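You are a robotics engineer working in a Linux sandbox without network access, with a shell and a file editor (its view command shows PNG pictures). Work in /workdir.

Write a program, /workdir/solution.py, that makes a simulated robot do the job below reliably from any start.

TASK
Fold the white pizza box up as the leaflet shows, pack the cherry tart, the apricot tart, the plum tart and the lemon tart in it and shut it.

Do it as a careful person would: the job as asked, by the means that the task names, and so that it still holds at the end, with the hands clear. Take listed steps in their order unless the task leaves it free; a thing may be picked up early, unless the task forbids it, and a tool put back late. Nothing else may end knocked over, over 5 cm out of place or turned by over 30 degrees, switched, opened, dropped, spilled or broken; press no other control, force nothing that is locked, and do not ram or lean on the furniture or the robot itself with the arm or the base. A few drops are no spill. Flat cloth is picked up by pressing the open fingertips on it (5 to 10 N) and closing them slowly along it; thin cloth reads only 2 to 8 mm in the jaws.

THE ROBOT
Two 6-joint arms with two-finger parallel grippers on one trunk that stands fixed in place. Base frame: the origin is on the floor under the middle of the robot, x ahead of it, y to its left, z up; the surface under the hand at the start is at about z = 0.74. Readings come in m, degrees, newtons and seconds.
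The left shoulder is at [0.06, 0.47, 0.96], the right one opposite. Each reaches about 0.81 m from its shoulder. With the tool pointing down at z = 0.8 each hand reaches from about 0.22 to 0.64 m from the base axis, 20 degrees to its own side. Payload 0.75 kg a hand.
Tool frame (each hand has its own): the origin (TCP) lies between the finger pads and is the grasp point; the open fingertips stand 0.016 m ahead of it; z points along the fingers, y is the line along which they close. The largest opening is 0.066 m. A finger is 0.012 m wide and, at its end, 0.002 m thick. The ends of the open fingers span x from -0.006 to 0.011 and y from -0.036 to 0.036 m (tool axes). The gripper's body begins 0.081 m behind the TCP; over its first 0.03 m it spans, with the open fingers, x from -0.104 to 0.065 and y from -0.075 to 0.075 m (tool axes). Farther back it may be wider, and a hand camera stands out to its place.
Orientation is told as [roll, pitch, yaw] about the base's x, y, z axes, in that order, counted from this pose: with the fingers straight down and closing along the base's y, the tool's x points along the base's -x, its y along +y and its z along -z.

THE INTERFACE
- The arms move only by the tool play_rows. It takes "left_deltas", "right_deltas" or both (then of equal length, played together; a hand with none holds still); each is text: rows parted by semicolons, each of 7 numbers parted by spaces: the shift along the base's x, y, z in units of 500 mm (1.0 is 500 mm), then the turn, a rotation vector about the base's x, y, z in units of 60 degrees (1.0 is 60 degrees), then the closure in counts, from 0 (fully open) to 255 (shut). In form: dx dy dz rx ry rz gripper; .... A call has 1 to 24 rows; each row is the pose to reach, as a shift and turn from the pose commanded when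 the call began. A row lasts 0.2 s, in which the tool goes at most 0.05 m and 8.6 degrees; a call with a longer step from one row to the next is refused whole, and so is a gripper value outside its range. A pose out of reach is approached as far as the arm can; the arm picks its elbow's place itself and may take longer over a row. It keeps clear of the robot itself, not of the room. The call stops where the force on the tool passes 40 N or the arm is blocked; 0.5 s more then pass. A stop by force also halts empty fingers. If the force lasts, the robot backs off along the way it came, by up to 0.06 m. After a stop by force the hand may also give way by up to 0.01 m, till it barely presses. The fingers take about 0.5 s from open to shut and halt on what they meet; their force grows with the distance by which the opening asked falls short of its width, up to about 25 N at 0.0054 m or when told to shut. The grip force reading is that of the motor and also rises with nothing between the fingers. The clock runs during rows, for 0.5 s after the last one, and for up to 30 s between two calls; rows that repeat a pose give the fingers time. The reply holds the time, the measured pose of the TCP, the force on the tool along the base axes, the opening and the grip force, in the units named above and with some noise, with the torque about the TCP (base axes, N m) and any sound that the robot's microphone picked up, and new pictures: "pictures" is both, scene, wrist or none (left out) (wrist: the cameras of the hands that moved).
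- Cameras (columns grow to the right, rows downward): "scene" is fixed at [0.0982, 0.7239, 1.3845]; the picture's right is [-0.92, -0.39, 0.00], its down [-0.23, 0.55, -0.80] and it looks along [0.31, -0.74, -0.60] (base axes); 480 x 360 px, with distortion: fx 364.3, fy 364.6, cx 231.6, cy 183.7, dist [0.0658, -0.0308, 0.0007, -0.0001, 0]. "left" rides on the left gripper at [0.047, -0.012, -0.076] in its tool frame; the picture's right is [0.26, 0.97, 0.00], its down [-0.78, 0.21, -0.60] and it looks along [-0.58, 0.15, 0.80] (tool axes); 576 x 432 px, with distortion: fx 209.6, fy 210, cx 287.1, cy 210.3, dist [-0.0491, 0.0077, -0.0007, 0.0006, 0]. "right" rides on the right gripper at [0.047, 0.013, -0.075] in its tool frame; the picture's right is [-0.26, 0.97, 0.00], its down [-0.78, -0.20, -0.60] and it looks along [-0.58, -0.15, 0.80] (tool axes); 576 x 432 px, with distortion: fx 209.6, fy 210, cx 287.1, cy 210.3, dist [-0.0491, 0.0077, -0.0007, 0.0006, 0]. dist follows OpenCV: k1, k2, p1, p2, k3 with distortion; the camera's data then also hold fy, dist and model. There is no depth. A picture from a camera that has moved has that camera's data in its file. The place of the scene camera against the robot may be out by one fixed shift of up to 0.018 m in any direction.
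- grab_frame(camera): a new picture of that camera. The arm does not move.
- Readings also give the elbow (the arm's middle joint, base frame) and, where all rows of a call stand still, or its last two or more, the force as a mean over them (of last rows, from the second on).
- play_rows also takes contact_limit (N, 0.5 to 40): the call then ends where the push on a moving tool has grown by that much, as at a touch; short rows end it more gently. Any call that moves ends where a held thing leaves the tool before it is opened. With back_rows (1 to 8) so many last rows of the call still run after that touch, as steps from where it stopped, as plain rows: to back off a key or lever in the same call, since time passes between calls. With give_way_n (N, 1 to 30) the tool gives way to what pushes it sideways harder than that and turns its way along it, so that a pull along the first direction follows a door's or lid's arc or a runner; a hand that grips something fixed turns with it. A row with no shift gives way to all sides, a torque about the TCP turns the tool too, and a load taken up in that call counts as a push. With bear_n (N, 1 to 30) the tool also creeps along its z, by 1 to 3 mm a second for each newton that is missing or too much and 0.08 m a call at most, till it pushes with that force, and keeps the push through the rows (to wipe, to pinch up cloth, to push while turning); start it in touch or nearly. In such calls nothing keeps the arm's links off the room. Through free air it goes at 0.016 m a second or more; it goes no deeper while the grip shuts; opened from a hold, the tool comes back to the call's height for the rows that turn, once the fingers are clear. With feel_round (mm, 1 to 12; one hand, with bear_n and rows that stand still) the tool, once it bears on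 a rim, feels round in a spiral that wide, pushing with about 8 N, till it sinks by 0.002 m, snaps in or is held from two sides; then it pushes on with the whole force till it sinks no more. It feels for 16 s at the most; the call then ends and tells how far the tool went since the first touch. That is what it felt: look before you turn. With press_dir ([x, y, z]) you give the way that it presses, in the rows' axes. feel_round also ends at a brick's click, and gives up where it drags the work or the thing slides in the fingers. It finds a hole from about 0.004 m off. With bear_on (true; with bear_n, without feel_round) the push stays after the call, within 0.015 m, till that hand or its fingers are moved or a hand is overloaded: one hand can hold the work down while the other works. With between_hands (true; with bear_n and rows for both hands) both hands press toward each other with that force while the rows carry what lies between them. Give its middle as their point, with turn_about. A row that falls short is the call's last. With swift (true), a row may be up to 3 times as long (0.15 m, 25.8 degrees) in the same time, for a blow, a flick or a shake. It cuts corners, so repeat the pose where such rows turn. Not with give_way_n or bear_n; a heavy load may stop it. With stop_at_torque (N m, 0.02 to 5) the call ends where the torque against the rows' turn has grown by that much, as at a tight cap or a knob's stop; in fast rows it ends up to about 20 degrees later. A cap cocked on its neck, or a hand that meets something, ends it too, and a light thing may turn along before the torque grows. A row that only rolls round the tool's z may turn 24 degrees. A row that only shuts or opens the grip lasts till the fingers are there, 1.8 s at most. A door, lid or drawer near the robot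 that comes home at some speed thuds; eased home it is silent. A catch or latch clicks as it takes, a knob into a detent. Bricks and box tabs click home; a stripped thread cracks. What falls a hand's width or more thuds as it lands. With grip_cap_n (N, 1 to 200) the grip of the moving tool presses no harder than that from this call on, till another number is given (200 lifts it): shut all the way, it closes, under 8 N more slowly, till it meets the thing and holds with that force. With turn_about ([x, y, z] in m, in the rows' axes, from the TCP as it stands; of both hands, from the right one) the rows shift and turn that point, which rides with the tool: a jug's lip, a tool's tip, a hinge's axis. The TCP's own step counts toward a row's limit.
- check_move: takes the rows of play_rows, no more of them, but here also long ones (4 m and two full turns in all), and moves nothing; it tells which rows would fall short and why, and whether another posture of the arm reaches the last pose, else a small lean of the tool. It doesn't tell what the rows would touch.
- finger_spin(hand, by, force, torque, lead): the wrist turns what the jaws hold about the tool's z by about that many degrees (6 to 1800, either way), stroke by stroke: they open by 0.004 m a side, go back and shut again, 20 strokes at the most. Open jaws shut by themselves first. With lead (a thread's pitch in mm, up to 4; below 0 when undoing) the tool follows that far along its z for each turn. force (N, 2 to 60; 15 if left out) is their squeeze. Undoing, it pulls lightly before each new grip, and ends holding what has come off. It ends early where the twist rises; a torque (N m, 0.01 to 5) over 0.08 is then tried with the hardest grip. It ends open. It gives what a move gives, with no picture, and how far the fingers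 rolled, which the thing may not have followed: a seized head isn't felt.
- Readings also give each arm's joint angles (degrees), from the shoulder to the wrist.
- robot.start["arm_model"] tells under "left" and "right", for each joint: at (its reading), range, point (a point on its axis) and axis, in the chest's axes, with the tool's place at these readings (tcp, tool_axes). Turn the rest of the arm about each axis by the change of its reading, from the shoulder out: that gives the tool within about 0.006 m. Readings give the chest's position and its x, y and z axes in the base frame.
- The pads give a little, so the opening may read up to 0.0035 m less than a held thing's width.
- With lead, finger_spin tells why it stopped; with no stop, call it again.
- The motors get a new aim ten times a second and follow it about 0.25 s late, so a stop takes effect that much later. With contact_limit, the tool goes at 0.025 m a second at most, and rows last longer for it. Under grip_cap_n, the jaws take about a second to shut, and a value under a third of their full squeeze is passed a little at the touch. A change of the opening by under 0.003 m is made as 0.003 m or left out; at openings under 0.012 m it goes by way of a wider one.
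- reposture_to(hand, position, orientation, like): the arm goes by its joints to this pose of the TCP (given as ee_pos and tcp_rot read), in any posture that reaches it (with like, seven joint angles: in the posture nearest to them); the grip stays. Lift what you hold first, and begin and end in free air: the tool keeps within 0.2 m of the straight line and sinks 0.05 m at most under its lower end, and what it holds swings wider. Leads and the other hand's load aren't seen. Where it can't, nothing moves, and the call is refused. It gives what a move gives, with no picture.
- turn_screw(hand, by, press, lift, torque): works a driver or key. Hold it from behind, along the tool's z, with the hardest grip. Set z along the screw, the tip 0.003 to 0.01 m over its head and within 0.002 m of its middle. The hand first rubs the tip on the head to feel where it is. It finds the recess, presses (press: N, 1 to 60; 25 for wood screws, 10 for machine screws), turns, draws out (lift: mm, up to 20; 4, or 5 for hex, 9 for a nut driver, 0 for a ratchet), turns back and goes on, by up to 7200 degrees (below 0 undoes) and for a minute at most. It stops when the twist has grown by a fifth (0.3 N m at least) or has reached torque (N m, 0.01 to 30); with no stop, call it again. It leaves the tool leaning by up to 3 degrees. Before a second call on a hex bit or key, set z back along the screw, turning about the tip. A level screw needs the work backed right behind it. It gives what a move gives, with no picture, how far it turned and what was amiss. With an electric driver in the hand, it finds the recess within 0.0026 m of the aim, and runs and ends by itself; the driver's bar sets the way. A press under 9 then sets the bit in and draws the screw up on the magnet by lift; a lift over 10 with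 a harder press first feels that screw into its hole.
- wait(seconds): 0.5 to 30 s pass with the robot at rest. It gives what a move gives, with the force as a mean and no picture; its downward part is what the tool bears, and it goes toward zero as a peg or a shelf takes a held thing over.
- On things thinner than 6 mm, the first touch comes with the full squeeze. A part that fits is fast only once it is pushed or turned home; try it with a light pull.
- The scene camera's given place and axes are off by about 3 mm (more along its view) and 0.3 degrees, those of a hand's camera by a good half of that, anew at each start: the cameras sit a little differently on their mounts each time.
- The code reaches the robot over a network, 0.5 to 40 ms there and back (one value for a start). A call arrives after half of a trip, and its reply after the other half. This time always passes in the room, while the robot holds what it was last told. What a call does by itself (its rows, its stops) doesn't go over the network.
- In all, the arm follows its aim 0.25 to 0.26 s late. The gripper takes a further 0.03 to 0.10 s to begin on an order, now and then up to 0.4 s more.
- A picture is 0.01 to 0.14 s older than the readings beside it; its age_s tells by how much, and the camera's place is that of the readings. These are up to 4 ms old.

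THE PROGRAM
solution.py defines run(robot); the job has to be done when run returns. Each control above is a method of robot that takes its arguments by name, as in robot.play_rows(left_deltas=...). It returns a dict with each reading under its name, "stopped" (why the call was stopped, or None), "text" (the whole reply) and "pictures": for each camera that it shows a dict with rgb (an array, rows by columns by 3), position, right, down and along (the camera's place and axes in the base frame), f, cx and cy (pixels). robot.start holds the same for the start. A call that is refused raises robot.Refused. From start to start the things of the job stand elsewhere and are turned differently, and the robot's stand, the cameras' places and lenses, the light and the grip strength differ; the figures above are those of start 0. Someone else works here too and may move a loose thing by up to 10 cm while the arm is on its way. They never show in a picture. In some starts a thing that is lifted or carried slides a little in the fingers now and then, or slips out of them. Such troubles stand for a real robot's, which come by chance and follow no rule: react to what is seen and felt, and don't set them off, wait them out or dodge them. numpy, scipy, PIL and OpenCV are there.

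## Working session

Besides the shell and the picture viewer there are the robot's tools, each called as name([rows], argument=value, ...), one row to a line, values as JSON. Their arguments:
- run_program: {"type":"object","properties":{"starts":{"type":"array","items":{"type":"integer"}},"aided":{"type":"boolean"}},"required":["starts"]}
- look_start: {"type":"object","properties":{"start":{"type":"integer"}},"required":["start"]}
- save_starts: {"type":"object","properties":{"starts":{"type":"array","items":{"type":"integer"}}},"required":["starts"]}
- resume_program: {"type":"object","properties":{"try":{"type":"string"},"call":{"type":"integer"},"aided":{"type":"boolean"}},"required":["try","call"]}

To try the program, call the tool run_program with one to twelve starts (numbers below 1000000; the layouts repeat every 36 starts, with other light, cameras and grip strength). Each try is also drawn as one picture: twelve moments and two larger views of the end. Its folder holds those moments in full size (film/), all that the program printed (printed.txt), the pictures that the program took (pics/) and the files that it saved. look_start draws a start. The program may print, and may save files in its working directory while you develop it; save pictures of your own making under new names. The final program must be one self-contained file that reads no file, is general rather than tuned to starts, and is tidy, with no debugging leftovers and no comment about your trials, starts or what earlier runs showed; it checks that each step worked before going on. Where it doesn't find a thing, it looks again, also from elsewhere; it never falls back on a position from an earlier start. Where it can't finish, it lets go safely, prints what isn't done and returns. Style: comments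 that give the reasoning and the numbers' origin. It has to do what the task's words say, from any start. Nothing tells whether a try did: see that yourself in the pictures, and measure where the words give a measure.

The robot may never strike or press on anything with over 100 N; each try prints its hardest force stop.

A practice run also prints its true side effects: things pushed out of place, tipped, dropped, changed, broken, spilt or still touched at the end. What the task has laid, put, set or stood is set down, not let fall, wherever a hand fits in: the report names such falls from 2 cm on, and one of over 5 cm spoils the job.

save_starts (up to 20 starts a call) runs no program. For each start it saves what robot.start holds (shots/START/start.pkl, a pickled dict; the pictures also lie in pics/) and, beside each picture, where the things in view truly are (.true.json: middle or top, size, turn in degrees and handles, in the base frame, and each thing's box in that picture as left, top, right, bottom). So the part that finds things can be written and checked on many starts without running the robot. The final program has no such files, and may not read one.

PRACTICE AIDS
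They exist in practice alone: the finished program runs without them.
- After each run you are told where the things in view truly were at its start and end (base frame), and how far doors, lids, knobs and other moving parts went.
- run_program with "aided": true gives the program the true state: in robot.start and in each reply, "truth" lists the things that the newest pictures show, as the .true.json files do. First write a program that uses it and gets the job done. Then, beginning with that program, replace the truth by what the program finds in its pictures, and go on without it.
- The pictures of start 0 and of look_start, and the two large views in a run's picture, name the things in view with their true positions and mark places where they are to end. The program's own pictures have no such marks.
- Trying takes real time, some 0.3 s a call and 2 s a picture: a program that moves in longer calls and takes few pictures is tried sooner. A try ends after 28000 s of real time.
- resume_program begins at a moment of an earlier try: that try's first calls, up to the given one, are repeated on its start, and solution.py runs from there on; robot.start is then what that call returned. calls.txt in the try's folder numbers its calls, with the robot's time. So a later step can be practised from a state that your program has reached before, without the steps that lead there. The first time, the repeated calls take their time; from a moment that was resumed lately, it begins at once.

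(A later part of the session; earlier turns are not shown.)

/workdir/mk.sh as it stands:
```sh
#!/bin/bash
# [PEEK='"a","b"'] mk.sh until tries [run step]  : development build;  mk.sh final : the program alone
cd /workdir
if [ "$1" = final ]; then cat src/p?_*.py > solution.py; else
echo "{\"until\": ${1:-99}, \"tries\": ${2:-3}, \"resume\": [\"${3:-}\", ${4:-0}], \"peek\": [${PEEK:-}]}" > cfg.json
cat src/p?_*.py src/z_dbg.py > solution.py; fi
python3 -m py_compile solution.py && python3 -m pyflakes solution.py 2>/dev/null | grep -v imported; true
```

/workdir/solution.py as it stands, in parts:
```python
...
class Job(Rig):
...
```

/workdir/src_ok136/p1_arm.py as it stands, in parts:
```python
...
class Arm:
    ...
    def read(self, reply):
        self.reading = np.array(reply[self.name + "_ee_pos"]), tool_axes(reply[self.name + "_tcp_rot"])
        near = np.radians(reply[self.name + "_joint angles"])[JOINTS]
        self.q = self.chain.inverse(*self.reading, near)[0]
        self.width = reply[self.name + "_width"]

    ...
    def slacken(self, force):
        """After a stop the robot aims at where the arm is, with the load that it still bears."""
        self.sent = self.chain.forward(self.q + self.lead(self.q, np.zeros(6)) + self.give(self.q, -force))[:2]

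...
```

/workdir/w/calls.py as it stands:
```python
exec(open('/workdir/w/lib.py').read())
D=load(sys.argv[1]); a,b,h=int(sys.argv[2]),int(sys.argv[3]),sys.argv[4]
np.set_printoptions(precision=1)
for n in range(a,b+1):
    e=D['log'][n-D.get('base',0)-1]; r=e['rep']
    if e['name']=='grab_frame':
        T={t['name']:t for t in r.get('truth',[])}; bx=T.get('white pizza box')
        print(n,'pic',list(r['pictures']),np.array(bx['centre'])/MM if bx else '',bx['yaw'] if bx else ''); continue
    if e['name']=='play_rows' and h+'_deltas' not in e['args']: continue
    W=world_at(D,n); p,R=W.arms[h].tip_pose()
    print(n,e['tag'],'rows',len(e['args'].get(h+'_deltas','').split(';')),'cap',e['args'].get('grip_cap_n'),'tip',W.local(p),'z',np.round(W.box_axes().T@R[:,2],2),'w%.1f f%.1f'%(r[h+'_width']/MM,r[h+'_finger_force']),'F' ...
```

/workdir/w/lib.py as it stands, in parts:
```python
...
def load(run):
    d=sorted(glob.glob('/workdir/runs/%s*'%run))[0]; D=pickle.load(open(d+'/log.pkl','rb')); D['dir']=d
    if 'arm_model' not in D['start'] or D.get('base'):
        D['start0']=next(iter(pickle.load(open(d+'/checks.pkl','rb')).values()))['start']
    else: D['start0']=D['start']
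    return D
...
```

```bash
cd /workdir && cat runs/138_start113/out.txt | cut -c1-220; python3 w/calls.py 138_start113 696 712 right | cut -c1-200
```

```text
== STEP 16 shutting the lid call 694 t1194 real 0 level 0.8 1.3 
699   shut/observe sr q1.00 box 413 -43 -3.2 err -0.5 -0.3 -0.2 flap=56.2~2(51.8) play 0.15
709   leave_front/observe sr q0.96 box 413 -42 -3.3 err -1.1 2.2 -0.3 back=86.1~2(90.5) lid=63.4~2(58.8) flap=24.7~4(51.6) be-=85.4~2(?90.0) play 0.07
729   lid_is_down/observe slr q0.94 box 413 -38 -3.0 err -2.6 1.1 0.0 lid=89.3~1(94.5) flap=59.8~2(85.3) be-=85.7~2(?90.0) play 0.12
737   lid_is_down/observe slr q0.95 box 413 -38 -3.1 err -2.6 1.1 -0.1 lid=92.6~1(94.5) flap=60.0~18(?85.2) be-=84.0~1(?90.0) play 0.20
DONE 737 pics 11 real 53 {'front': 89, 'top': 84, 'inner': 96, 'back': 88, 'lid': 94, 'flap': 85, 'side-': 90, 'fe-': 90, 'be-': 90, 'wing-': 88, 'side+': 90, 'fe+': 90, 'be+': 90, 'wing+': 88}
696 fly/reposture rows 1 cap None tip [ -14.  -184.3  122. ] z [ 0.   0.4 -0.9] w60.0 f0.0 F [12.3  5.  -3.1] 
697 <module>/shut rows 3 cap 200 tip [ -16.  -184.7  122. ] z [-0.   0.4 -0.9] w0.0 f25.7 F [-4.5 -0.8 -4.1] 
698 pic ['scene'] [414. -43. 741.] -3.0
699 pic ['right'] [414. -43. 741.] -3.0
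700 shut/back_up_front rows 10 cap None tip [   0.3 -122.7   36.2] z [ 0.   0.8 -0.6] w0.0 f25.8 F [ 1.4  0.3 -1.1] 
701 shut/back_up_front rows 5 cap None tip [  -0.4 -100.8   32. ] z [ 0.   0.8 -0.6] w0.0 f25.6 F [-1.4 -1.4 -0.6] 
702 fly/reposture rows 1 cap None tip [  -0.3 -100.6   32.1] z [ 0.   0.8 -0.6] w0.0 f25.9 F [ 1.   0.2 -1.3] 
707 lower_lid/leave_front rows 10 cap None tip [ -13.4 -186.8  121.1] z [ 0.   0.4 -0.9] w0.0 f25.7 F [-2.8 -1.2 -3.7] 
708 pic ['scene'] [414. -44. 741.] -3.0
709 pic ['right'] [414. -44. 741.] -3.0
711 close_lid/tuck_flap rows 6 cap None tip [   1.6 -124.8   94.2] z [-0.   0.4 -0.9] w0.0 f25.9 F [ 5.   3.6 -0.1] 
```

```bash
cd /workdir && cat > w/x9.py <<'E'

# experiment: go on from the logged state at call 795 of run 137_start113
_steps = Job.steps
def steps(self):
    D = pickle.load(open('/workdir/runs/137_start113/log.pkl', 'rb')); st = D['log'][794]['state']
    self.world.x[:] = st['x']; self.world.P = st['P'].astype(float); self.world.P = (self.world.P + self.world.P.T) / 2
    rep = next(e['rep'] for e in D['log'][794::-1] if 'left_ee_pos' in e['rep'])
    for h, hand in self.hands.items():
        hand.level = st['level'][h]; hand.arm.read(rep); hand.arm.goal = hand.arm.q.copy(); hand.arm.slacken(np.zeros(3))
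    self.lid_creased = True
    PROXY.base = 795
    return _steps(self)
Job.steps = steps
E
./mk.sh 99 10 137_start113 16; cat w/x9.py >> solution.py; sed -n 100,192p src/p1_arm.py | grep -n "def slacken" -A16
```

```text
87:    def slacken(self, force):
88-        """After a stop the robot aims at where the arm is, with the load that it still bears."""
89-        self.sent = self.chain.forward(self.q + self.lead(self.q, np.zeros(6)) + self.give(self.q, -force))[:2]
90-
91-    def halt(self, force):
92-        self.slacken(force)
93-        self.goal, self.push = self.q.copy(), -force
```

resume_program(try="runs/137_start113", call=795, aided=true)

```text
start 113: the program ran to its end; ended at 1432 s after 52 calls; force stops 3, the hardest at 40 N; side effects: none; picture: runs/139_start113/film.png
truly, at the start (base frame, m): white pizza box middle [0.338, -0.009, 0.741], turned 35.0 degrees; cherry tart middle [0.242, 0.395, 0.751], turned -3.0 degrees; white pizza box inside top [0.337, -0.008, 0.743], turned 35.0 degrees; apricot tart middle [0.34, -0.297, 0.751], turned 53.0 degrees; plum tart middle [0.381, 0.446, 0.751], turned -166.0 degrees; lemon tart middle [0.544, -0.215, 0.751], turned -90.0 degrees; white pizza box right back ear middle [0.363, 0.156, 0.741], turned to 0.0 degrees (shut 90.0, open 0.0); white pizza box right lid wing middle [0.286, 0.247, 0.741], turned to 0.0 degrees (shut 90.0, open 0.0); white pizza box front wall middle [0.408, -0.108, 0.741], turned to -0.0 degrees (shut 90.0, open 0.0); white pizza box left front ear middle [0.315, -0.176, 0.741], turned to -0.0 degrees (shut 90.0, open 0.0); white pizza box back wall middle [0.268, 0.089, 0.741], turned to -0.0 degrees (shut 90.0, open 0.0); white pizza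 box wall top middle [0.424, -0.13, 0.741], turned to -0.0 degrees (shut 90.0, open 0.0); white pizza box right side middle [0.433, 0.058, 0.741], turned to 0.0 degrees (shut 90.0, open 0.0); white pizza box left side middle [0.244, -0.076, 0.741], turned to 0.0 degrees (shut 90.0, open 0.0); white pizza box inner wall middle [0.44, -0.152, 0.741], turned to 0.0 degrees (shut 90.0, open 0.0); white pizza box lid middle [0.201, 0.183, 0.741], turned to -0.0 degrees (shut 90.0, open 0.0)
truly, at the end (base frame, m): white pizza box middle [0.449, -0.044, 0.741], turned -7.0 degrees; white pizza box inside top [0.449, -0.042, 0.743], turned -7.0 degrees; white pizza box wall top middle [0.437, -0.137, 0.79], turned to 83.4 degrees (shut 90.0, open 0.0); white pizza box front wall middle [0.437, -0.14, 0.766], turned to 89.4 degrees (shut 90.0, open 0.0); white pizza box inner wall middle [0.438, -0.133, 0.767], turned to 95.7 degrees (shut 90.0, open 0.0); pizza box leaflet middle [0.721, 0.174, 0.873], turned -85.0 degrees
truly, parts that move: white pizza box right back ear turns from 90 (shut) to 0 (open) degrees: 0 at the start, 0 to 92.9 on the way, 89.4 at the end; white pizza box right lid wing turns from 90 (shut) to 0 (open) degrees: 0 at the start, 0 to 87.2 on the way, 86.9 at the end; white pizza box front wall turns from 90 (shut) to 0 (open) degrees: -0 at the start, -0 to 89.4 on the way, 89.4 at the end; white pizza box left front ear turns from 90 (shut) to 0 (open) degrees: -0 at the start, -0 to -0 on the way, -0 at the end; white pizza box back wall turns from 90 (shut) to 0 (open) degrees: -0 at the start, -0 to 90.6 on the way, 87.5 at the end; white pizza box wall top turns from 90 (shut) to 0 (open) degrees: -0 at the start, -0 to 83.4 on the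 way, 83.4 at the end; white pizza box right side turns from 90 (shut) to 0 (open) degrees: 0 at the start, 0 to 89.6 on the way, 89.6 at the end; white pizza box left side turns from 90 (shut) to 0 (open) degrees: 0 at the start, 0 to 89.6 on the way, 89.6 at the end
```

```bash
cd /workdir && cat runs/139_start113/out.txt | cut -c1-220
./mk.sh 99 10
```

```text
== STEP 16 shutting the lid call 795 t1346 real 0 level 0.8 1.3 
799   shut/observe sr q0.90 box 432 -148 -7.6 err -2.7 3.5 -0.6 back=49.8~1(?31.8) flap=70.0~4(70.7) play 0.11
806   leave_front/observe sr q0.80 box 446 -42 -7.0 err -2.4 1.7 -0.0 back=48.2~1(?31.8) flap=70.2~4(70.6) play 0.22
806   leave_front/observe sr q0.72 box 446 -42 -7.1 err -2.2 2.1 -0.1 back=46.8~1(?31.8) flap=70.1~4(70.6) play 0.12
806   leave_front/observe sr q0.94 box 446 -41 -7.4 err -1.9 3.0 -0.4 back=43.6~1(?31.8) flap=69.9~3(70.6) play 0.11
817   leave_front/observe sr q0.99 box 446 -41 -7.2 err -3.0 4.5 -0.2 lid=65.2~2(64.9) flap=64.6~2(70.6) play 0.09
835   lid_is_down/observe slr q0.95 box 446 -41 -7.5 err -3.5 3.5 -0.5 lid=89.0~1(94.5) flap=60.8~2(85.3) play 0.09
843   lid_is_down/observe slr q0.97 box 446 -41 -7.5 err -3.3 3.5 -0.5 lid=92.1~1(94.6) flap=60.0~18(?85.2) be-=84.0~1(?89.4) play 0.16
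DONE 843 pics 13 real 74 {'front': 89, 'top': 83, 'inner': 96, 'back': 88, 'lid': 95, 'flap': 85, 'side-': 90, 'fe-': 90, 'be-': 89, 'wing-': 88, 'side+': 90, 'fe+': 90, 'be+': 89, 'wing+': 87}
```

run_program(starts=[114,115,116,117,118,119,120,121,122,123,124,125], aided=true)

```text
start 114: the program ran to its end; ended at 1297 s after 726 calls; force stops 1, the hardest at 40 N; side effects: none; picture: runs/140_start114/film.png
truly, at the start (base frame, m): white pizza box middle [0.36, -0.021, 0.741], turned 14.0 degrees; cherry tart middle [0.297, 0.38, 0.751], turned -155.0 degrees; white pizza box inside top [0.36, -0.019, 0.743], turned 14.0 degrees; apricot tart middle [0.497, -0.394, 0.751], turned -89.0 degrees; plum tart middle [0.618, 0.338, 0.751], turned 84.0 degrees; lemon tart middle [0.584, -0.266, 0.751], turned 89.0 degrees; white pizza box left front ear middle [0.276, -0.167, 0.741], turned to -0.0 degrees (shut 90.0, open 0.0); white pizza box front wall middle [0.388, -0.138, 0.741], turned to -0.0 degrees (shut 90.0, open 0.0); white pizza box wall top middle [0.395, -0.165, 0.741], turned to -0.0 degrees (shut 90.0, open 0.0); white pizza box back wall middle [0.332, 0.097, 0.741], turned to -0.0 degrees (shut 90.0, open 0.0); white pizza box inner wall middle [0.401, -0.191, 0.741], turned to 0.0 degrees (shut 90.0, open 0.0); white pizza box lid middle [0.305, 0.209, 0.741], turned to 0.0 degrees (shut 90.0, open 0.0); white pizza box left side middle [0.248, -0.048, 0.741], turned to 0.0 degrees (shut 90.0, open 0.0); white pizza box right back ear middle [0.444, 0.123, 0.741], turned to 0.0 degrees (shut 90.0, open 0.0); white pizza box left back ear middle [0.22, 0.069, 0.741], turned to 0.0 degrees (shut 90.0, open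 0.0); white pizza box right lid wing middle [0.407, 0.237, 0.741], turned to 0.0 degrees (shut 90.0, open 0.0)
truly, at the end (base frame, m): white pizza box inside top [0.419, -0.037, 0.743], turned -3.0 degrees; white pizza box wall top middle [0.414, -0.132, 0.79], turned to 87.1 degrees (shut 90.0, open 0.0); white pizza box front wall middle [0.413, -0.135, 0.766], turned to 89.4 degrees (shut 90.0, open 0.0); white pizza box inner wall middle [0.414, -0.128, 0.766], turned to 92.3 degrees (shut 90.0, open 0.0); white pizza box lid flap middle [0.414, -0.123, 0.763], turned to 84.8 degrees (shut 90.0, open 0.0); white pizza box back wall middle [0.424, 0.059, 0.766], turned to 87.5 degrees (shut 90.0, open 0.0)
truly, parts that move: white pizza box left front ear turns from 90 (shut) to 0 (open) degrees: -0 at the start, -8.7 to 146.5 on the way, 89.6 at the end; white pizza box front wall turns from 90 (shut) to 0 (open) degrees: -0 at the start, -0.2 to 90.3 on the way, 89.4 at the end; white pizza box wall top turns from 90 (shut) to 0 (open) degrees: -0 at the start, -0.7 to 107.7 on the way, 87.1 at the end; white pizza box back wall turns from 90 (shut) to 0 (open) degrees: -0 at the start, -0.6 to 90.5 on the way, 87.5 at the end; white pizza box inner wall turns from 90 (shut) to 0 (open) degrees: 0 at the start, 0 to 108.6 on the way, 92.3 at the end; white pizza box lid turns from 90 (shut) to 0 (open) degrees: 0 at the start, -1.3 to 94.5 on the way, 94.5 at the end; white pizza box left side turns from 90 (shut) to 0 (open) degrees: 0 at the start, 0 to 141.4 on the way, 89.6 at the end; white pizza box right back ear turns from 90 (shut) to 0 (open) degrees: 0 at the start, -7.4 to 169.3 on the way, 90.3 at the end

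start 115: the program ran to its end; ended at 1304 s after 745 calls; force stops 0; side effects: none; picture: runs/140_start115/film.png
truly, at the start (base frame, m): white pizza box middle [0.466, 0.008, 0.741], turned -176.0 degrees; cherry tart middle [0.402, 0.375, 0.751], turned -140.0 degrees; white pizza box inside top [0.466, 0.006, 0.743], turned -176.0 degrees; apricot tart middle [0.303, -0.55, 0.751], turned 148.0 degrees; plum tart middle [0.541, 0.276, 0.751], turned 121.0 degrees; lemon tart middle [0.259, -0.217, 0.751], turned 74.0 degrees; white pizza box right front ear middle [0.342, 0.122, 0.741], turned to -0.0 degrees (shut 90.0, open 0.0); white pizza box right lid wing middle [0.375, -0.238, 0.741], turned to 0.0 degrees (shut 90.0, open 0.0); white pizza box right back ear middle [0.358, -0.12, 0.741], turned to 0.0 degrees (shut 90.0, open 0.0); white pizza box right side middle [0.35, 0.0, 0.741], turned to 0.0 degrees (shut 90.0, open 0.0); white pizza box front wall middle [0.458, 0.128, 0.741], turned to -0.0 degrees (shut 90.0, open 0.0); white pizza box wall top middle [0.456, 0.155, 0.741], turned to -0.0 degrees (shut 90.0, open 0.0); white pizza box lid middle [0.481, -0.228, 0.741], turned to 0.0 degrees (shut 90.0, open 0.0); white pizza box inner wall middle [0.454, 0.182, 0.741], turned to 0.0 degrees (shut 90.0, open 0.0); white pizza box back wall middle [0.473, -0.113, 0.741], turned to -0.0 degrees (shut 90.0, open 0.0); white pizza box lid flap middle [0.488, -0.339, 0.741], turned to 0.0 degrees (shut 90.0, open 0.0)
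truly, at the end (base frame, m): white pizza box middle [0.419, 0.035, 0.741], turned -178.0 degrees; white pizza box inside top [0.419, 0.034, 0.743], turned -178.0 degrees; white pizza box wall top middle [0.415, 0.129, 0.79], turned to 88.5 degrees (shut 90.0, open 0.0); white pizza box front wall middle [0.415, 0.132, 0.766], turned to 89.4 degrees (shut 90.0, open 0.0); white pizza box inner wall middle [0.415, 0.125, 0.766], turned to 90.7 degrees (shut 90.0, open 0.0); white pizza box back wall middle [0.424, -0.062, 0.766], turned to 87.5 degrees (shut 90.0, open 0.0)
truly, parts that move: white pizza box right front ear turns from 90 (shut) to 0 (open) degrees: -0 at the start, -9.7 to 147.1 on the way, 89.6 at the end; white pizza box right lid wing turns from 90 (shut) to 0 (open) degrees: 0 at the start, 0 to 159.3 on the way, 87.8 at the end; white pizza box right back ear turns from 90 (shut) to 0 (open) degrees: 0 at the start, -9.8 to 167.8 on the way, 89.5 at the end; white pizza box right side turns from 90 (shut) to 0 (open) degrees: 0 at the start, 0 to 141.8 on the way, 89.6 at the end; white pizza box front wall turns from 90 (shut) to 0 (open) degrees: -0 at the start, -0.2 to 89.9 on the way, 89.4 at the end; white pizza box wall top turns from 90 (shut) to 0 (open) degrees: -0 at the start, -0.4 to 111.9 on the way, 88.5 at the end; white pizza box lid turns from 90 (shut) to 0 (open) degrees: 0 at the start, -1.3 to 94.6 on the way, 94.6 at the end; white pizza box inner wall turns from 90 (shut) to 0 (open) degrees: 0 at the start, 0 to 109 on the way, 90.7 at the end

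start 116: the program ran to its end; ended at 1419 s after 808 calls; force stops 1, the hardest at 40 N; side effects: none; picture: runs/140_start116/film.png
truly, at the start (base frame, m): white pizza box middle [0.41, -0.125, 0.741], turned -2.0 degrees; cherry tart middle [0.361, 0.388, 0.751], turned -47.0 degrees; white pizza box inside top [0.41, -0.123, 0.743], turned -2.0 degrees; apricot tart middle [0.45, -0.415, 0.751], turned 57.0 degrees; plum tart middle [0.538, 0.393, 0.751], turned 169.0 degrees; lemon tart middle [0.56, -0.455, 0.751], turned -56.0 degrees; white pizza box left front ear middle [0.289, -0.243, 0.741], turned to -0.0 degrees (shut 90.0, open 0.0); white pizza box front wall middle [0.405, -0.246, 0.741], turned to -0.0 degrees (shut 90.0, open 0.0); white pizza box left lid wing middle [0.313, 0.118, 0.741], turned to 0.0 degrees (shut 90.0, open 0.0); white pizza box wall top middle [0.404, -0.273, 0.741], turned to -0.0 degrees (shut 90.0, open 0.0); white pizza box inner wall middle [0.403, -0.3, 0.741], turned to 0.0 degrees (shut 90.0, open 0.0); white pizza box lid middle [0.418, 0.111, 0.741], turned to 0.0 degrees (shut 90.0, open 0.0); white pizza box left back ear middle [0.299, -0.001, 0.741], turned to 0.0 degrees (shut 90.0, open 0.0); white pizza box left side middle [0.294, -0.121, 0.741], turned to 0.0 degrees (shut 90.0, open 0.0); white pizza box back wall middle [0.414, -0.004, 0.741], turned to -0.0 degrees (shut 90.0, open 0.0); white pizza box lid flap middle [0.423, 0.222, 0.741], turned to 0.0 degrees (shut 90.0, open 0.0)
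truly, at the end (base frame, m): white pizza box middle [0.418, -0.045, 0.741], turned 0.0 degrees; white pizza box inside top [0.418, -0.043, 0.743], turned 0.0 degrees; white pizza box wall top middle [0.417, -0.138, 0.79], turned to 84.9 degrees (shut 90.0, open 0.0); white pizza box front wall middle [0.417, -0.141, 0.766], turned to 89.4 degrees (shut 90.0, open 0.0); white pizza box inner wall middle [0.417, -0.134, 0.766], turned to 94.2 degrees (shut 90.0, open 0.0)
truly, parts that move: white pizza box left front ear turns from 90 (shut) to 0 (open) degrees: -0 at the start, -7.9 to 149.1 on the way, 89.6 at the end; white pizza box front wall turns from 90 (shut) to 0 (open) degrees: -0 at the start, -0.2 to 89.9 on the way, 89.4 at the end; white pizza box left lid wing turns from 90 (shut) to 0 (open) degrees: 0 at the start, 0 to 162.2 on the way, 88.4 at the end; white pizza box wall top turns from 90 (shut) to 0 (open) degrees: -0 at the start, -0.2 to 106.1 on the way, 84.9 at the end; white pizza box inner wall turns from 90 (shut) to 0 (open) degrees: 0 at the start, 0 to 108.9 on the way, 94.2 at the end; white pizza box lid turns from 90 (shut) to 0 (open) degrees: 0 at the start, -1.3 to 94.2 on the way, 94.2 at the end; white pizza box left back ear turns from 90 (shut) to 0 (open) degrees: 0 at the start, -8 to 168.1 on the way, 89.4 at the end; white pizza box left side turns from 90 (shut) to 0 (open) degrees: 0 at the start, 0 to 140.7 on the way, 89.5 at the end

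start 117: the program ran to its end; ended at 1356 s after 778 calls; force stops 0; side effects: none; picture: runs/140_start117/film.png
truly, at the start (base frame, m): white pizza box middle [0.467, -0.075, 0.741], turned 30.0 degrees; cherry tart middle [0.284, 0.322, 0.751], turned -102.0 degrees; white pizza box inside top [0.466, -0.074, 0.743], turned 30.0 degrees; apricot tart middle [0.272, -0.454, 0.751], turned -13.0 degrees; plum tart middle [0.498, 0.282, 0.751], turned 88.0 degrees; lemon tart middle [0.567, -0.411, 0.751], turned -80.0 degrees; white pizza box lid middle [0.347, 0.129, 0.741], turned to 0.0 degrees (shut 90.0, open 0.0); white pizza box back wall middle [0.406, 0.029, 0.741], turned to -0.0 degrees (shut 90.0, open 0.0); white pizza box left lid wing middle [0.254, 0.078, 0.741], turned to 0.0 degrees (shut 90.0, open 0.0); white pizza box left back ear middle [0.306, -0.03, 0.741], turned to 0.0 degrees (shut 90.0, open 0.0); white pizza box right lid wing middle [0.437, 0.185, 0.741], turned to 0.0 degrees (shut 90.0, open 0.0); white pizza box lid flap middle [0.291, 0.224, 0.741], turned to 0.0 degrees (shut 90.0, open 0.0); white pizza box right back ear middle [0.505, 0.087, 0.741], turned to 0.0 degrees (shut 90.0, open 0.0); white pizza box left side middle [0.367, -0.134, 0.741], turned to 0.0 degrees (shut 90.0, open 0.0); white pizza box left front ear middle [0.429, -0.239, 0.741], turned to -0.0 degrees (shut 90.0, open 0.0); white pizza box right side middle [0.566, -0.017, 0.741], turned to 0.0 degrees (shut 90.0, open 0.0)
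truly, at the end (base frame, m): white pizza box inside top [0.42, -0.033, 0.743], turned -2.0 degrees; white pizza box wall top middle [0.417, -0.128, 0.79], turned to 84.5 degrees (shut 90.0, open 0.0); white pizza box front wall middle [0.417, -0.132, 0.766], turned to 89.4 degrees (shut 90.0, open 0.0); white pizza box inner wall middle [0.417, -0.125, 0.767], turned to 94.7 degrees (shut 90.0, open 0.0); white pizza box back wall middle [0.423, 0.063, 0.766], turned to 87.5 degrees (shut 90.0, open 0.0)
truly, parts that move: white pizza box lid turns from 90 (shut) to 0 (open) degrees: 0 at the start, -1.2 to 94.6 on the way, 94.6 at the end; white pizza box back wall turns from 90 (shut) to 0 (open) degrees: -0 at the start, -0.5 to 90.5 on the way, 87.5 at the end; white pizza box left lid wing turns from 90 (shut) to 0 (open) degrees: 0 at the start, 0 to 157.5 on the way, 88.7 at the end; white pizza box left back ear turns from 90 (shut) to 0 (open) degrees: 0 at the start, -8 to 165.7 on the way, 89.6 at the end; white pizza box right lid wing turns from 90 (shut) to 0 (open) degrees: 0 at the start, 0 to 160.8 on the way, 87.8 at the end; white pizza box lid flap turns from 90 (shut) to 0 (open) degrees: 0 at the start, 0 to 105.7 on the way, 85 at the end; white pizza box right back ear turns from 90 (shut) to 0 (open) degrees: 0 at the start, -7.2 to 169.9 on the way, 89.5 at the end; white pizza box left side turns from 90 (shut) to 0 (open) degrees: 0 at the start, 0 to 140.7 on the way, 89.6 at the end

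start 118: the program ran to its end; ended at 1213 s after 697 calls; force stops 1, the hardest at 40 N; side effects: none; picture: runs/140_start118/film.png
truly, at the start (base frame, m): white pizza box middle [0.432, -0.053, 0.741], turned 10.0 degrees; cherry tart middle [0.443, 0.393, 0.751], turned 131.0 degrees; white pizza box inside top [0.432, -0.051, 0.743], turned 10.0 degrees; apricot tart middle [0.433, -0.47, 0.751], turned 135.0 degrees; plum tart middle [0.68, 0.244, 0.751], turned -71.0 degrees; lemon tart middle [0.567, -0.39, 0.751], turned -132.0 degrees; white pizza box left lid wing middle [0.286, 0.164, 0.741], turned to 0.0 degrees (shut 90.0, open 0.0); white pizza box lid middle [0.39, 0.18, 0.741], turned to 0.0 degrees (shut 90.0, open 0.0); white pizza box left back ear middle [0.297, 0.045, 0.741], turned to 0.0 degrees (shut 90.0, open 0.0); white pizza box back wall middle [0.411, 0.066, 0.741], turned to -0.0 degrees (shut 90.0, open 0.0); white pizza box inner wall middle [0.463, -0.225, 0.741], turned to 0.0 degrees (shut 90.0, open 0.0); white pizza box wall top middle [0.458, -0.199, 0.741], turned to -0.0 degrees (shut 90.0, open 0.0); white pizza box left front ear middle [0.34, -0.194, 0.741], turned to -0.0 degrees (shut 90.0, open 0.0); white pizza box front wall middle [0.454, -0.172, 0.741], turned to -0.0 degrees (shut 90.0, open 0.0); white pizza box lid flap middle [0.371, 0.289, 0.741], turned to 0.0 degrees (shut 90.0, open 0.0); white pizza box right lid wing middle [0.494, 0.201, 0.741], turned to 0.0 degrees (shut 90.0, open 0.0)
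truly, at the end (base frame, m): white pizza box inside top [0.414, -0.036, 0.743], turned -4.0 degrees; white pizza box wall top middle [0.408, -0.131, 0.79], turned to 85.0 degrees (shut 90.0, open 0.0); white pizza box front wall middle [0.408, -0.134, 0.766], turned to 89.4 degrees (shut 90.0, open 0.0); white pizza box inner wall middle [0.409, -0.127, 0.766], turned to 94.1 degrees (shut 90.0, open 0.0); white pizza box lid flap middle [0.409, -0.122, 0.764], turned to 85.5 degrees (shut 90.0, open 0.0); white pizza box back wall middle [0.42, 0.06, 0.766], turned to 87.5 degrees (shut 90.0, open 0.0)
truly, parts that move: white pizza box left lid wing turns from 90 (shut) to 0 (open) degrees: 0 at the start, 0 to 161.1 on the way, 88.1 at the end; white pizza box lid turns from 90 (shut) to 0 (open) degrees: 0 at the start, -1.5 to 94.2 on the way, 94.2 at the end; white pizza box left back ear turns from 90 (shut) to 0 (open) degrees: 0 at the start, -8.8 to 161.7 on the way, 89.6 at the end; white pizza box back wall turns from 90 (shut) to 0 (open) degrees: -0 at the start, -0.5 to 90.5 on the way, 87.5 at the end; white pizza box inner wall turns from 90 (shut) to 0 (open) degrees: 0 at the start, 0 to 108.4 on the way, 94.1 at the end; white pizza box wall top turns from 90 (shut) to 0 (open) degrees: -0 at the start, -0.4 to 106.4 on the way, 85 at the end; white pizza box left front ear turns from 90 (shut) to 0 (open) degrees: -0 at the start, -8.7 to 145.4 on the way, 89.6 at the end; white pizza box front wall turns from 90 (shut) to 0 (open) degrees: -0 at the start, -0.2 to 91.4 on the way, 89.4 at the end

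start 119: the program ran to its end; ended at 1341 s after 761 calls; force stops 1, the hardest at 40 N; side effects: none; picture: runs/140_start119/film.png
truly, at the start (base frame, m): white pizza box middle [0.327, -0.037, 0.741], turned 29.0 degrees; cherry tart middle [0.229, 0.396, 0.751], turned 72.0 degrees; white pizza box inside top [0.326, -0.035, 0.743], turned 29.0 degrees; apricot tart middle [0.435, -0.352, 0.751], turned -98.0 degrees; plum tart middle [0.385, 0.301, 0.751], turned -84.0 degrees; lemon tart middle [0.341, -0.356, 0.751], turned 24.0 degrees; white pizza box wall top middle [0.399, -0.166, 0.741], turned to -0.0 degrees (shut 90.0, open 0.0); white pizza box inner wall middle [0.412, -0.19, 0.741], turned to 0.0 degrees (shut 90.0, open 0.0); white pizza box front wall middle [0.386, -0.143, 0.741], turned to -0.0 degrees (shut 90.0, open 0.0); white pizza box left front ear middle [0.286, -0.2, 0.741], turned to -0.0 degrees (shut 90.0, open 0.0); white pizza box right back ear middle [0.37, 0.124, 0.741], turned to 0.0 degrees (shut 90.0, open 0.0); white pizza box right front ear middle [0.488, -0.088, 0.741], turned to -0.0 degrees (shut 90.0, open 0.0); white pizza box back wall middle [0.269, 0.069, 0.741], turned to -0.0 degrees (shut 90.0, open 0.0); white pizza box right lid wing middle [0.304, 0.224, 0.741], turned to 0.0 degrees (shut 90.0, open 0.0); white pizza box left side middle [0.226, -0.093, 0.741], turned to 0.0 degrees (shut 90.0, open 0.0); white pizza box lid middle [0.213, 0.17, 0.741], turned to -0.0 degrees (shut 90.0, open 0.0)
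truly, at the end (base frame, m): white pizza box inside top [0.404, -0.04, 0.743], turned -4.0 degrees; white pizza box wall top middle [0.397, -0.135, 0.79], turned to 84.2 degrees (shut 90.0, open 0.0); white pizza box front wall middle [0.396, -0.139, 0.766], turned to 89.5 degrees (shut 90.0, open 0.0); white pizza box inner wall middle [0.397, -0.132, 0.767], turned to 95.5 degrees (shut 90.0, open 0.0)
truly, parts that move: white pizza box wall top turns from 90 (shut) to 0 (open) degrees: -0 at the start, -0.7 to 106.8 on the way, 84.2 at the end; white pizza box inner wall turns from 90 (shut) to 0 (open) degrees: 0 at the start, 0 to 108.4 on the way, 95.5 at the end; white pizza box front wall turns from 90 (shut) to 0 (open) degrees: -0 at the start, -0.2 to 90.9 on the way, 89.5 at the end; white pizza box left front ear turns from 90 (shut) to 0 (open) degrees: -0 at the start, -9.1 to 142.6 on the way, 89.6 at the end; white pizza box right back ear turns from 90 (shut) to 0 (open) degrees: 0 at the start, -7.9 to 168.9 on the way, 89.5 at the end; white pizza box right front ear turns from 90 (shut) to 0 (open) degrees: -0 at the start, -7.9 to 151.2 on the way, 89.6 at the end; white pizza box back wall turns from 90 (shut) to 0 (open) degrees: -0 at the start, -0.4 to 90.5 on the way, 87.5 at the end; white pizza box right lid wing turns from 90 (shut) to 0 (open) degrees: 0 at the start, 0 to 160.7 on the way, 87.8 at the end

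start 120: the program ran to its end; ended at 1329 s after 765 calls; force stops 1, the hardest at 40 N; side effects: none; picture: runs/140_start120/film.png
truly, at the start (base frame, m): white pizza box middle [0.41, -0.096, 0.741], turned -6.0 degrees; cherry tart middle [0.405, 0.335, 0.751], turned 80.0 degrees; white pizza box inside top [0.41, -0.094, 0.743], turned -6.0 degrees; apricot tart middle [0.291, -0.424, 0.751], turned -165.0 degrees; plum tart middle [0.596, 0.324, 0.751], turned -14.0 degrees; lemon tart middle [0.373, -0.407, 0.751], turned 12.0 degrees; white pizza box left back ear middle [0.308, 0.036, 0.741], turned to 0.0 degrees (shut 90.0, open 0.0); white pizza box back wall middle [0.423, 0.024, 0.741], turned to -0.0 degrees (shut 90.0, open 0.0); white pizza box left lid wing middle [0.33, 0.153, 0.741], turned to 0.0 degrees (shut 90.0, open 0.0); white pizza box lid middle [0.435, 0.139, 0.741], turned to 0.0 degrees (shut 90.0, open 0.0); white pizza box front wall middle [0.397, -0.216, 0.741], turned to -0.0 degrees (shut 90.0, open 0.0); white pizza box wall top middle [0.395, -0.243, 0.741], turned to -0.0 degrees (shut 90.0, open 0.0); white pizza box inner wall middle [0.392, -0.27, 0.741], turned to 0.0 degrees (shut 90.0, open 0.0); white pizza box left side middle [0.295, -0.084, 0.741], turned to 0.0 degrees (shut 90.0, open 0.0); white pizza box left front ear middle [0.282, -0.206, 0.741], turned to -0.0 degrees (shut 90.0, open 0.0); white pizza box right back ear middle [0.537, 0.012, 0.741], turned to 0.0 degrees (shut 90.0, open 0.0)
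truly, at the end (base frame, m): white pizza box inside top [0.418, -0.032, 0.743], turned -2.0 degrees; white pizza box wall top middle [0.415, -0.127, 0.79], turned to 83.6 degrees (shut 90.0, open 0.0); white pizza box front wall middle [0.415, -0.131, 0.766], turned to 89.4 degrees (shut 90.0, open 0.0); white pizza box inner wall middle [0.416, -0.124, 0.767], turned to 95.5 degrees (shut 90.0, open 0.0); white pizza box back wall middle [0.421, 0.064, 0.766], turned to 87.5 degrees (shut 90.0, open 0.0)
truly, parts that move: white pizza box left back ear turns from 90 (shut) to 0 (open) degrees: 0 at the start, -8.7 to 164.7 on the way, 89.5 at the end; white pizza box back wall turns from 90 (shut) to 0 (open) degrees: -0 at the start, -0.3 to 90.5 on the way, 87.5 at the end; white pizza box left lid wing turns from 90 (shut) to 0 (open) degrees: 0 at the start, 0 to 158.7 on the way, 89.7 at the end; white pizza box lid turns from 90 (shut) to 0 (open) degrees: 0 at the start, -1.4 to 94.2 on the way, 94.2 at the end; white pizza box front wall turns from 90 (shut) to 0 (open) degrees: -0 at the start, -0.2 to 91.4 on the way, 89.4 at the end; white pizza box wall top turns from 90 (shut) to 0 (open) degrees: -0 at the start, -0.3 to 106.4 on the way, 83.6 at the end; white pizza box inner wall turns from 90 (shut) to 0 (open) degrees: 0 at the start, 0 to 108.7 on the way, 95.5 at the end; white pizza box left side turns from 90 (shut) to 0 (open) degrees: 0 at the start, 0 to 141.2 on the way, 89.5 at the end

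start 121: the program ran to its end; ended at 1271 s after 721 calls; force stops 0; side effects: none; picture: runs/140_start121/film.png
truly, at the start (base frame, m): white pizza box middle [0.478, -0.02, 0.741], turned 18.0 degrees; cherry tart middle [0.337, 0.39, 0.751], turned 130.0 degrees; white pizza box inside top [0.477, -0.018, 0.743], turned 18.0 degrees; apricot tart middle [0.343, -0.406, 0.751], turned 6.0 degrees; plum tart middle [0.517, 0.395, 0.751], turned -109.0 degrees; lemon tart middle [0.419, -0.315, 0.751], turned -156.0 degrees; white pizza box left front ear middle [0.405, -0.171, 0.741], turned to -0.0 degrees (shut 90.0, open 0.0); white pizza box left side middle [0.367, -0.055, 0.741], turned to 0.0 degrees (shut 90.0, open 0.0); white pizza box front wall middle [0.514, -0.135, 0.741], turned to -0.0 degrees (shut 90.0, open 0.0); white pizza box wall top middle [0.522, -0.161, 0.741], turned to -0.0 degrees (shut 90.0, open 0.0); white pizza box inner wall middle [0.531, -0.187, 0.741], turned to 0.0 degrees (shut 90.0, open 0.0); white pizza box left lid wing middle [0.304, 0.177, 0.741], turned to 0.0 degrees (shut 90.0, open 0.0); white pizza box lid middle [0.406, 0.206, 0.741], turned to 0.0 degrees (shut 90.0, open 0.0); white pizza box left back ear middle [0.331, 0.06, 0.741], turned to 0.0 degrees (shut 90.0, open 0.0); white pizza box back wall middle [0.441, 0.096, 0.741], turned to -0.0 degrees (shut 90.0, open 0.0); white pizza box lid flap middle [0.373, 0.311, 0.741], turned to 0.0 degrees (shut 90.0, open 0.0)
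truly, at the end (base frame, m): white pizza box inside top [0.411, -0.044, 0.743], turned -4.0 degrees; white pizza box wall top middle [0.405, -0.139, 0.79], turned to 85.3 degrees (shut 90.0, open 0.0); white pizza box front wall middle [0.405, -0.142, 0.766], turned to 89.4 degrees (shut 90.0, open 0.0); white pizza box inner wall middle [0.405, -0.135, 0.766], turned to 93.8 degrees (shut 90.0, open 0.0)
truly, parts that move: white pizza box left front ear turns from 90 (shut) to 0 (open) degrees: -0 at the start, -7.9 to 149 on the way, 89.6 at the end; white pizza box left side turns from 90 (shut) to 0 (open) degrees: 0 at the start, 0 to 140.7 on the way, 89.6 at the end; white pizza box front wall turns from 90 (shut) to 0 (open) degrees: -0 at the start, -0.2 to 91.4 on the way, 89.4 at the end; white pizza box wall top turns from 90 (shut) to 0 (open) degrees: -0 at the start, -0.2 to 105.1 on the way, 85.3 at the end; white pizza box inner wall turns from 90 (shut) to 0 (open) degrees: 0 at the start, 0 to 109.5 on the way, 93.8 at the end; white pizza box left lid wing turns from 90 (shut) to 0 (open) degrees: 0 at the start, 0 to 161.4 on the way, 88.1 at the end; white pizza box lid turns from 90 (shut) to 0 (open) degrees: 0 at the start, -1.2 to 94.6 on the way, 94.6 at the end; white pizza box left back ear turns from 90 (shut) to 0 (open) degrees: 0 at the start, -8 to 162.5 on the way, 89.5 at the end

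start 122: the program ran to its end; ended at 1721 s after 1007 calls; force stops 0; side effects: none; picture: runs/140_start122/film.png
truly, at the start (base frame, m): white pizza box middle [0.38, -0.098, 0.741], turned 9.0 degrees; cherry tart middle [0.34, 0.334, 0.751], turned -112.0 degrees; white pizza box inside top [0.38, -0.096, 0.743], turned 9.0 degrees; apricot tart middle [0.334, -0.409, 0.751], turned 45.0 degrees; plum tart middle [0.495, 0.304, 0.751], turned -120.0 degrees; lemon tart middle [0.455, -0.398, 0.751], turned -22.0 degrees; white pizza box inner wall middle [0.408, -0.271, 0.741], turned to 0.0 degrees (shut 90.0, open 0.0); white pizza box wall top middle [0.404, -0.244, 0.741], turned to -0.0 degrees (shut 90.0, open 0.0); white pizza box front wall middle [0.399, -0.217, 0.741], turned to -0.0 degrees (shut 90.0, open 0.0); white pizza box right front ear middle [0.514, -0.2, 0.741], turned to -0.0 degrees (shut 90.0, open 0.0); white pizza box left back ear middle [0.247, 0.003, 0.741], turned to 0.0 degrees (shut 90.0, open 0.0); white pizza box left front ear middle [0.285, -0.237, 0.741], turned to -0.0 degrees (shut 90.0, open 0.0); white pizza box left lid wing middle [0.238, 0.122, 0.741], turned to 0.0 degrees (shut 90.0, open 0.0); white pizza box back wall middle [0.361, 0.022, 0.741], turned to -0.0 degrees (shut 90.0, open 0.0); white pizza box lid middle [0.343, 0.136, 0.741], turned to 0.0 degrees (shut 90.0, open 0.0); white pizza box left side middle [0.266, -0.116, 0.741], turned to 0.0 degrees (shut 90.0, open 0.0)
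truly, at the end (base frame, m): white pizza box inside top [0.413, -0.033, 0.743], turned 1.0 degrees; white pizza box wall top middle [0.415, -0.128, 0.79], turned to 87.0 degrees (shut 90.0, open 0.0); white pizza box front wall middle [0.415, -0.131, 0.766], turned to 89.4 degrees (shut 90.0, open 0.0); white pizza box inner wall middle [0.415, -0.124, 0.766], turned to 92.2 degrees (shut 90.0, open 0.0)
truly, parts that move: white pizza box inner wall turns from 90 (shut) to 0 (open) degrees: 0 at the start, 0 to 102.9 on the way, 92.2 at the end; white pizza box wall top turns from 90 (shut) to 0 (open) degrees: -0 at the start, -0.5 to 107.9 on the way, 87 at the end; white pizza box front wall turns from 90 (shut) to 0 (open) degrees: -0 at the start, -0.2 to 91.4 on the way, 89.4 at the end; white pizza box right front ear turns from 90 (shut) to 0 (open) degrees: -0 at the start, -7.1 to 150.8 on the way, 89.6 at the end; white pizza box left back ear turns from 90 (shut) to 0 (open) degrees: 0 at the start, -8.1 to 165.8 on the way, 89.4 at the end; white pizza box left front ear turns from 90 (shut) to 0 (open) degrees: -0 at the start, -8 to 147.1 on the way, 89.6 at the end; white pizza box left lid wing turns from 90 (shut) to 0 (open) degrees: 0 at the start, 0 to 158.4 on the way, 87.8 at the end; white pizza box back wall turns from 90 (shut) to 0 (open) degrees: -0 at the start, -0.4 to 90.5 on the way, 87.5 at the end

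start 123: the program ran to its end; ended at 1337 s after 744 calls; force stops 2, the hardest at 40 N; side effects: none; picture: runs/140_start123/film.png
truly, at the start (base frame, m): white pizza box middle [0.462, 0.102, 0.741], turned 8.0 degrees; cherry tart middle [0.431, 0.541, 0.751], turned -93.0 degrees; white pizza box inside top [0.462, 0.104, 0.743], turned 8.0 degrees; apricot tart middle [0.498, -0.236, 0.751], turned -40.0 degrees; plum tart middle [0.614, 0.501, 0.751], turned 6.0 degrees; lemon tart middle [0.607, -0.351, 0.751], turned 52.0 degrees; white pizza box left front ear middle [0.364, -0.035, 0.741], turned to -0.0 degrees (shut 90.0, open 0.0); white pizza box left side middle [0.348, 0.086, 0.741], turned to 0.0 degrees (shut 90.0, open 0.0); white pizza box front wall middle [0.479, -0.018, 0.741], turned to -0.0 degrees (shut 90.0, open 0.0); white pizza box wall top middle [0.482, -0.045, 0.741], turned to -0.0 degrees (shut 90.0, open 0.0); white pizza box inner wall middle [0.486, -0.071, 0.741], turned to 0.0 degrees (shut 90.0, open 0.0); white pizza box left back ear middle [0.331, 0.205, 0.741], turned to 0.0 degrees (shut 90.0, open 0.0); white pizza box left lid wing middle [0.325, 0.325, 0.741], turned to 0.0 degrees (shut 90.0, open 0.0); white pizza box back wall middle [0.446, 0.222, 0.741], turned to -0.0 degrees (shut 90.0, open 0.0); white pizza box lid middle [0.43, 0.336, 0.741], turned to 0.0 degrees (shut 90.0, open 0.0); white pizza box lid flap middle [0.415, 0.446, 0.741], turned to 0.0 degrees (shut 90.0, open 0.0)
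truly, at the end (base frame, m): white pizza box inside top [0.416, -0.038, 0.743], turned -2.0 degrees; white pizza box wall top middle [0.413, -0.133, 0.79], turned to 82.7 degrees (shut 90.0, open 0.0); white pizza box front wall middle [0.413, -0.136, 0.766], turned to 89.4 degrees (shut 90.0, open 0.0); white pizza box inner wall middle [0.413, -0.129, 0.767], turned to 96.4 degrees (shut 90.0, open 0.0)
truly, parts that move: white pizza box left front ear turns from 90 (shut) to 0 (open) degrees: -0 at the start, -8.6 to 148.5 on the way, 89.6 at the end; white pizza box left side turns from 90 (shut) to 0 (open) degrees: 0 at the start, 0 to 141.3 on the way, 89.4 at the end; white pizza box front wall turns from 90 (shut) to 0 (open) degrees: -0 at the start, -0.2 to 91.3 on the way, 89.4 at the end; white pizza box wall top turns from 90 (shut) to 0 (open) degrees: -0 at the start, -0.4 to 103.3 on the way, 82.7 at the end; white pizza box inner wall turns from 90 (shut) to 0 (open) degrees: 0 at the start, 0 to 109.7 on the way, 96.4 at the end; white pizza box left back ear turns from 90 (shut) to 0 (open) degrees: 0 at the start, -8.7 to 163.3 on the way, 90.6 at the end; white pizza box left lid wing turns from 90 (shut) to 0 (open) degrees: 0 at the start, 0 to 161.6 on the way, 88.3 at the end; white pizza box back wall turns from 90 (shut) to 0 (open) degrees: -0 at the start, -0.3 to 90.5 on the way, 88.2 at the end

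start 124: the program ran to its end; ended at 1424 s after 815 calls; force stops 1, the hardest at 40 N; side effects: none; picture: runs/140_start124/film.png
truly, at the start (base frame, m): white pizza box middle [0.331, -0.021, 0.741], turned 5.0 degrees; cherry tart middle [0.284, 0.434, 0.751], turned 54.0 degrees; white pizza box inside top [0.331, -0.019, 0.743], turned 5.0 degrees; apricot tart middle [0.412, -0.323, 0.751], turned 23.0 degrees; plum tart middle [0.503, 0.345, 0.751], turned 16.0 degrees; lemon tart middle [0.311, -0.349, 0.751], turned 172.0 degrees; white pizza box right lid wing middle [0.416, 0.227, 0.741], turned to 0.0 degrees (shut 90.0, open 0.0); white pizza box lid middle [0.311, 0.214, 0.741], turned to 0.0 degrees (shut 90.0, open 0.0); white pizza box right back ear middle [0.436, 0.109, 0.741], turned to 0.0 degrees (shut 90.0, open 0.0); white pizza box back wall middle [0.321, 0.099, 0.741], turned to -0.0 degrees (shut 90.0, open 0.0); white pizza box front wall middle [0.342, -0.141, 0.741], turned to -0.0 degrees (shut 90.0, open 0.0); white pizza box wall top middle [0.344, -0.169, 0.741], turned to -0.0 degrees (shut 90.0, open 0.0); white pizza box lid flap middle [0.301, 0.325, 0.741], turned to 0.0 degrees (shut 90.0, open 0.0); white pizza box inner wall middle [0.347, -0.195, 0.741], turned to 0.0 degrees (shut 90.0, open 0.0); white pizza box left lid wing middle [0.205, 0.208, 0.741], turned to 0.0 degrees (shut 90.0, open 0.0); white pizza box left front ear middle [0.227, -0.153, 0.741], turned to -0.0 degrees (shut 90.0, open 0.0)
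truly, at the end (base frame, m): white pizza box inside top [0.412, -0.039, 0.743], turned -3.0 degrees; white pizza box wall top middle [0.408, -0.134, 0.79], turned to 84.0 degrees (shut 90.0, open 0.0); white pizza box front wall middle [0.408, -0.137, 0.766], turned to 89.4 degrees (shut 90.0, open 0.0); white pizza box inner wall middle [0.408, -0.13, 0.767], turned to 95.1 degrees (shut 90.0, open 0.0)
truly, parts that move: white pizza box right lid wing turns from 90 (shut) to 0 (open) degrees: 0 at the start, 0 to 158.9 on the way, 87.8 at the end; white pizza box lid turns from 90 (shut) to 0 (open) degrees: 0 at the start, -1.4 to 94.5 on the way, 94.5 at the end; white pizza box right back ear turns from 90 (shut) to 0 (open) degrees: 0 at the start, -7.7 to 169.1 on the way, 89.5 at the end; white pizza box back wall turns from 90 (shut) to 0 (open) degrees: -0 at the start, -0.5 to 90.5 on the way, 87.5 at the end; white pizza box front wall turns from 90 (shut) to 0 (open) degrees: -0 at the start, -0.2 to 90.8 on the way, 89.4 at the end; white pizza box wall top turns from 90 (shut) to 0 (open) degrees: -0 at the start, -0.8 to 106.9 on the way, 84 at the end; white pizza box lid flap turns from 90 (shut) to 0 (open) degrees: 0 at the start, 0 to 109.2 on the way, 85.2 at the end; white pizza box inner wall turns from 90 (shut) to 0 (open) degrees: 0 at the start, 0 to 108.9 on the way, 95.1 at the end

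start 125: the program ran to its end; ended at 1197 s after 722 calls; force stops 0; side effects: tart box lid is still touched; picture: runs/140_start125/film.png
truly, at the start (base frame, m): white pizza box middle [0.372, -0.104, 0.741], turned -12.0 degrees; cherry tart middle [0.541, 0.301, 0.751], turned 111.0 degrees; white pizza box inside top [0.372, -0.103, 0.743], turned -12.0 degrees; apricot tart middle [0.298, -0.385, 0.751], turned 17.0 degrees; plum tart middle [0.218, 0.31, 0.751], turned 177.0 degrees; lemon tart middle [0.55, -0.266, 0.751], turned 175.0 degrees; white pizza box left lid wing middle [0.319, 0.152, 0.741], turned to 0.0 degrees (shut 90.0, open 0.0); white pizza box left back ear middle [0.285, 0.037, 0.741], turned to 0.0 degrees (shut 90.0, open 0.0); white pizza box lid middle [0.422, 0.127, 0.741], turned to 0.0 degrees (shut 90.0, open 0.0); white pizza box back wall middle [0.397, 0.014, 0.741], turned to -0.0 degrees (shut 90.0, open 0.0); white pizza box lid flap middle [0.445, 0.235, 0.741], turned to 0.0 degrees (shut 90.0, open 0.0); white pizza box right lid wing middle [0.526, 0.107, 0.741], turned to 0.0 degrees (shut 90.0, open 0.0); white pizza box left side middle [0.259, -0.08, 0.741], turned to 0.0 degrees (shut 90.0, open 0.0); white pizza box right back ear middle [0.51, -0.011, 0.741], turned to 0.0 degrees (shut 90.0, open 0.0); white pizza box front wall middle [0.346, -0.223, 0.741], turned to -0.0 degrees (shut 90.0, open 0.0); white pizza box wall top middle [0.341, -0.249, 0.741], turned to -0.0 degrees (shut 90.0, open 0.0)
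truly, at the end (base frame, m): white pizza box middle [0.664, 0.134, 1.055], turned 71.0 degrees; white pizza box inside top [0.661, 0.134, 1.056], turned 71.0 degrees; apricot tart middle [0.374, -0.469, 0.751], turned -5.0 degrees; plum tart middle [0.351, 0.414, 0.751], turned 164.0 degrees; lemon tart middle [0.593, -0.318, 0.751], turned 167.0 degrees; white pizza box left lid wing middle [0.449, 0.222, 0.935], turned to 30.9 degrees (shut 90.0, open 0.0); white pizza box lid middle [0.472, 0.269, 1.024], turned to -3.8 degrees (shut 90.0, open 0.0); white pizza box lid flap middle [0.386, 0.336, 1.007], turned to 0.5 degrees (shut 90.0, open 0.0); white pizza box left back ear middle [0.557, 0.143, 0.995], turned to 73.1 degrees (shut 90.0, open 0.0); white pizza box back wall middle [0.563, 0.2, 1.041], turned to -2.0 degrees (shut 90.0, open 0.0); white pizza box right lid wing middle [0.471, 0.295, 1.11], turned to 86.6 degrees (shut 90.0, open 0.0); white pizza box right back ear middle [0.576, 0.197, 1.114], turned to 74.7 degrees (shut 90.0, open 0.0); white pizza box left side middle [0.637, 0.078, 0.983], turned to 88.9 degrees (shut 90.0, open 0.0); white pizza box right side middle [0.664, 0.154, 1.148], turned to 88.9 degrees (shut 90.0, open 0.0); pizza box leaflet middle [0.719, -0.076, 0.873], turned -88.0 degrees; white pizza box inner wall middle [0.725, 0.067, 1.076], turned to 95.3 degrees (shut 90.0, open 0.0)
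truly, parts that move: white pizza box left lid wing turns from 90 (shut) to 0 (open) degrees: 0 at the start, -0.2 to 63.3 on the way, 30.9 at the end; white pizza box left back ear turns from 90 (shut) to 0 (open) degrees: 0 at the start, -8.5 to 142.8 on the way, 73.1 at the end; white pizza box lid turns from 90 (shut) to 0 (open) degrees: 0 at the start, -3.9 to 0.1 on the way, -3.8 at the end; white pizza box back wall turns from 90 (shut) to 0 (open) degrees: -0 at the start, -2 to 0.1 on the way, -2 at the end; white pizza box lid flap turns from 90 (shut) to 0 (open) degrees: 0 at the start, 0 to 0.6 on the way, 0.5 at the end; white pizza box right lid wing turns from 90 (shut) to 0 (open) degrees: 0 at the start, 0 to 157.1 on the way, 86.6 at the end; white pizza box left side turns from 90 (shut) to 0 (open) degrees: 0 at the start, 0 to 141 on the way, 88.9 at the end; white pizza box right back ear turns from 90 (shut) to 0 (open) degrees: 0 at the start, -8.2 to 146.2 on the way, 74.7 at the end
```

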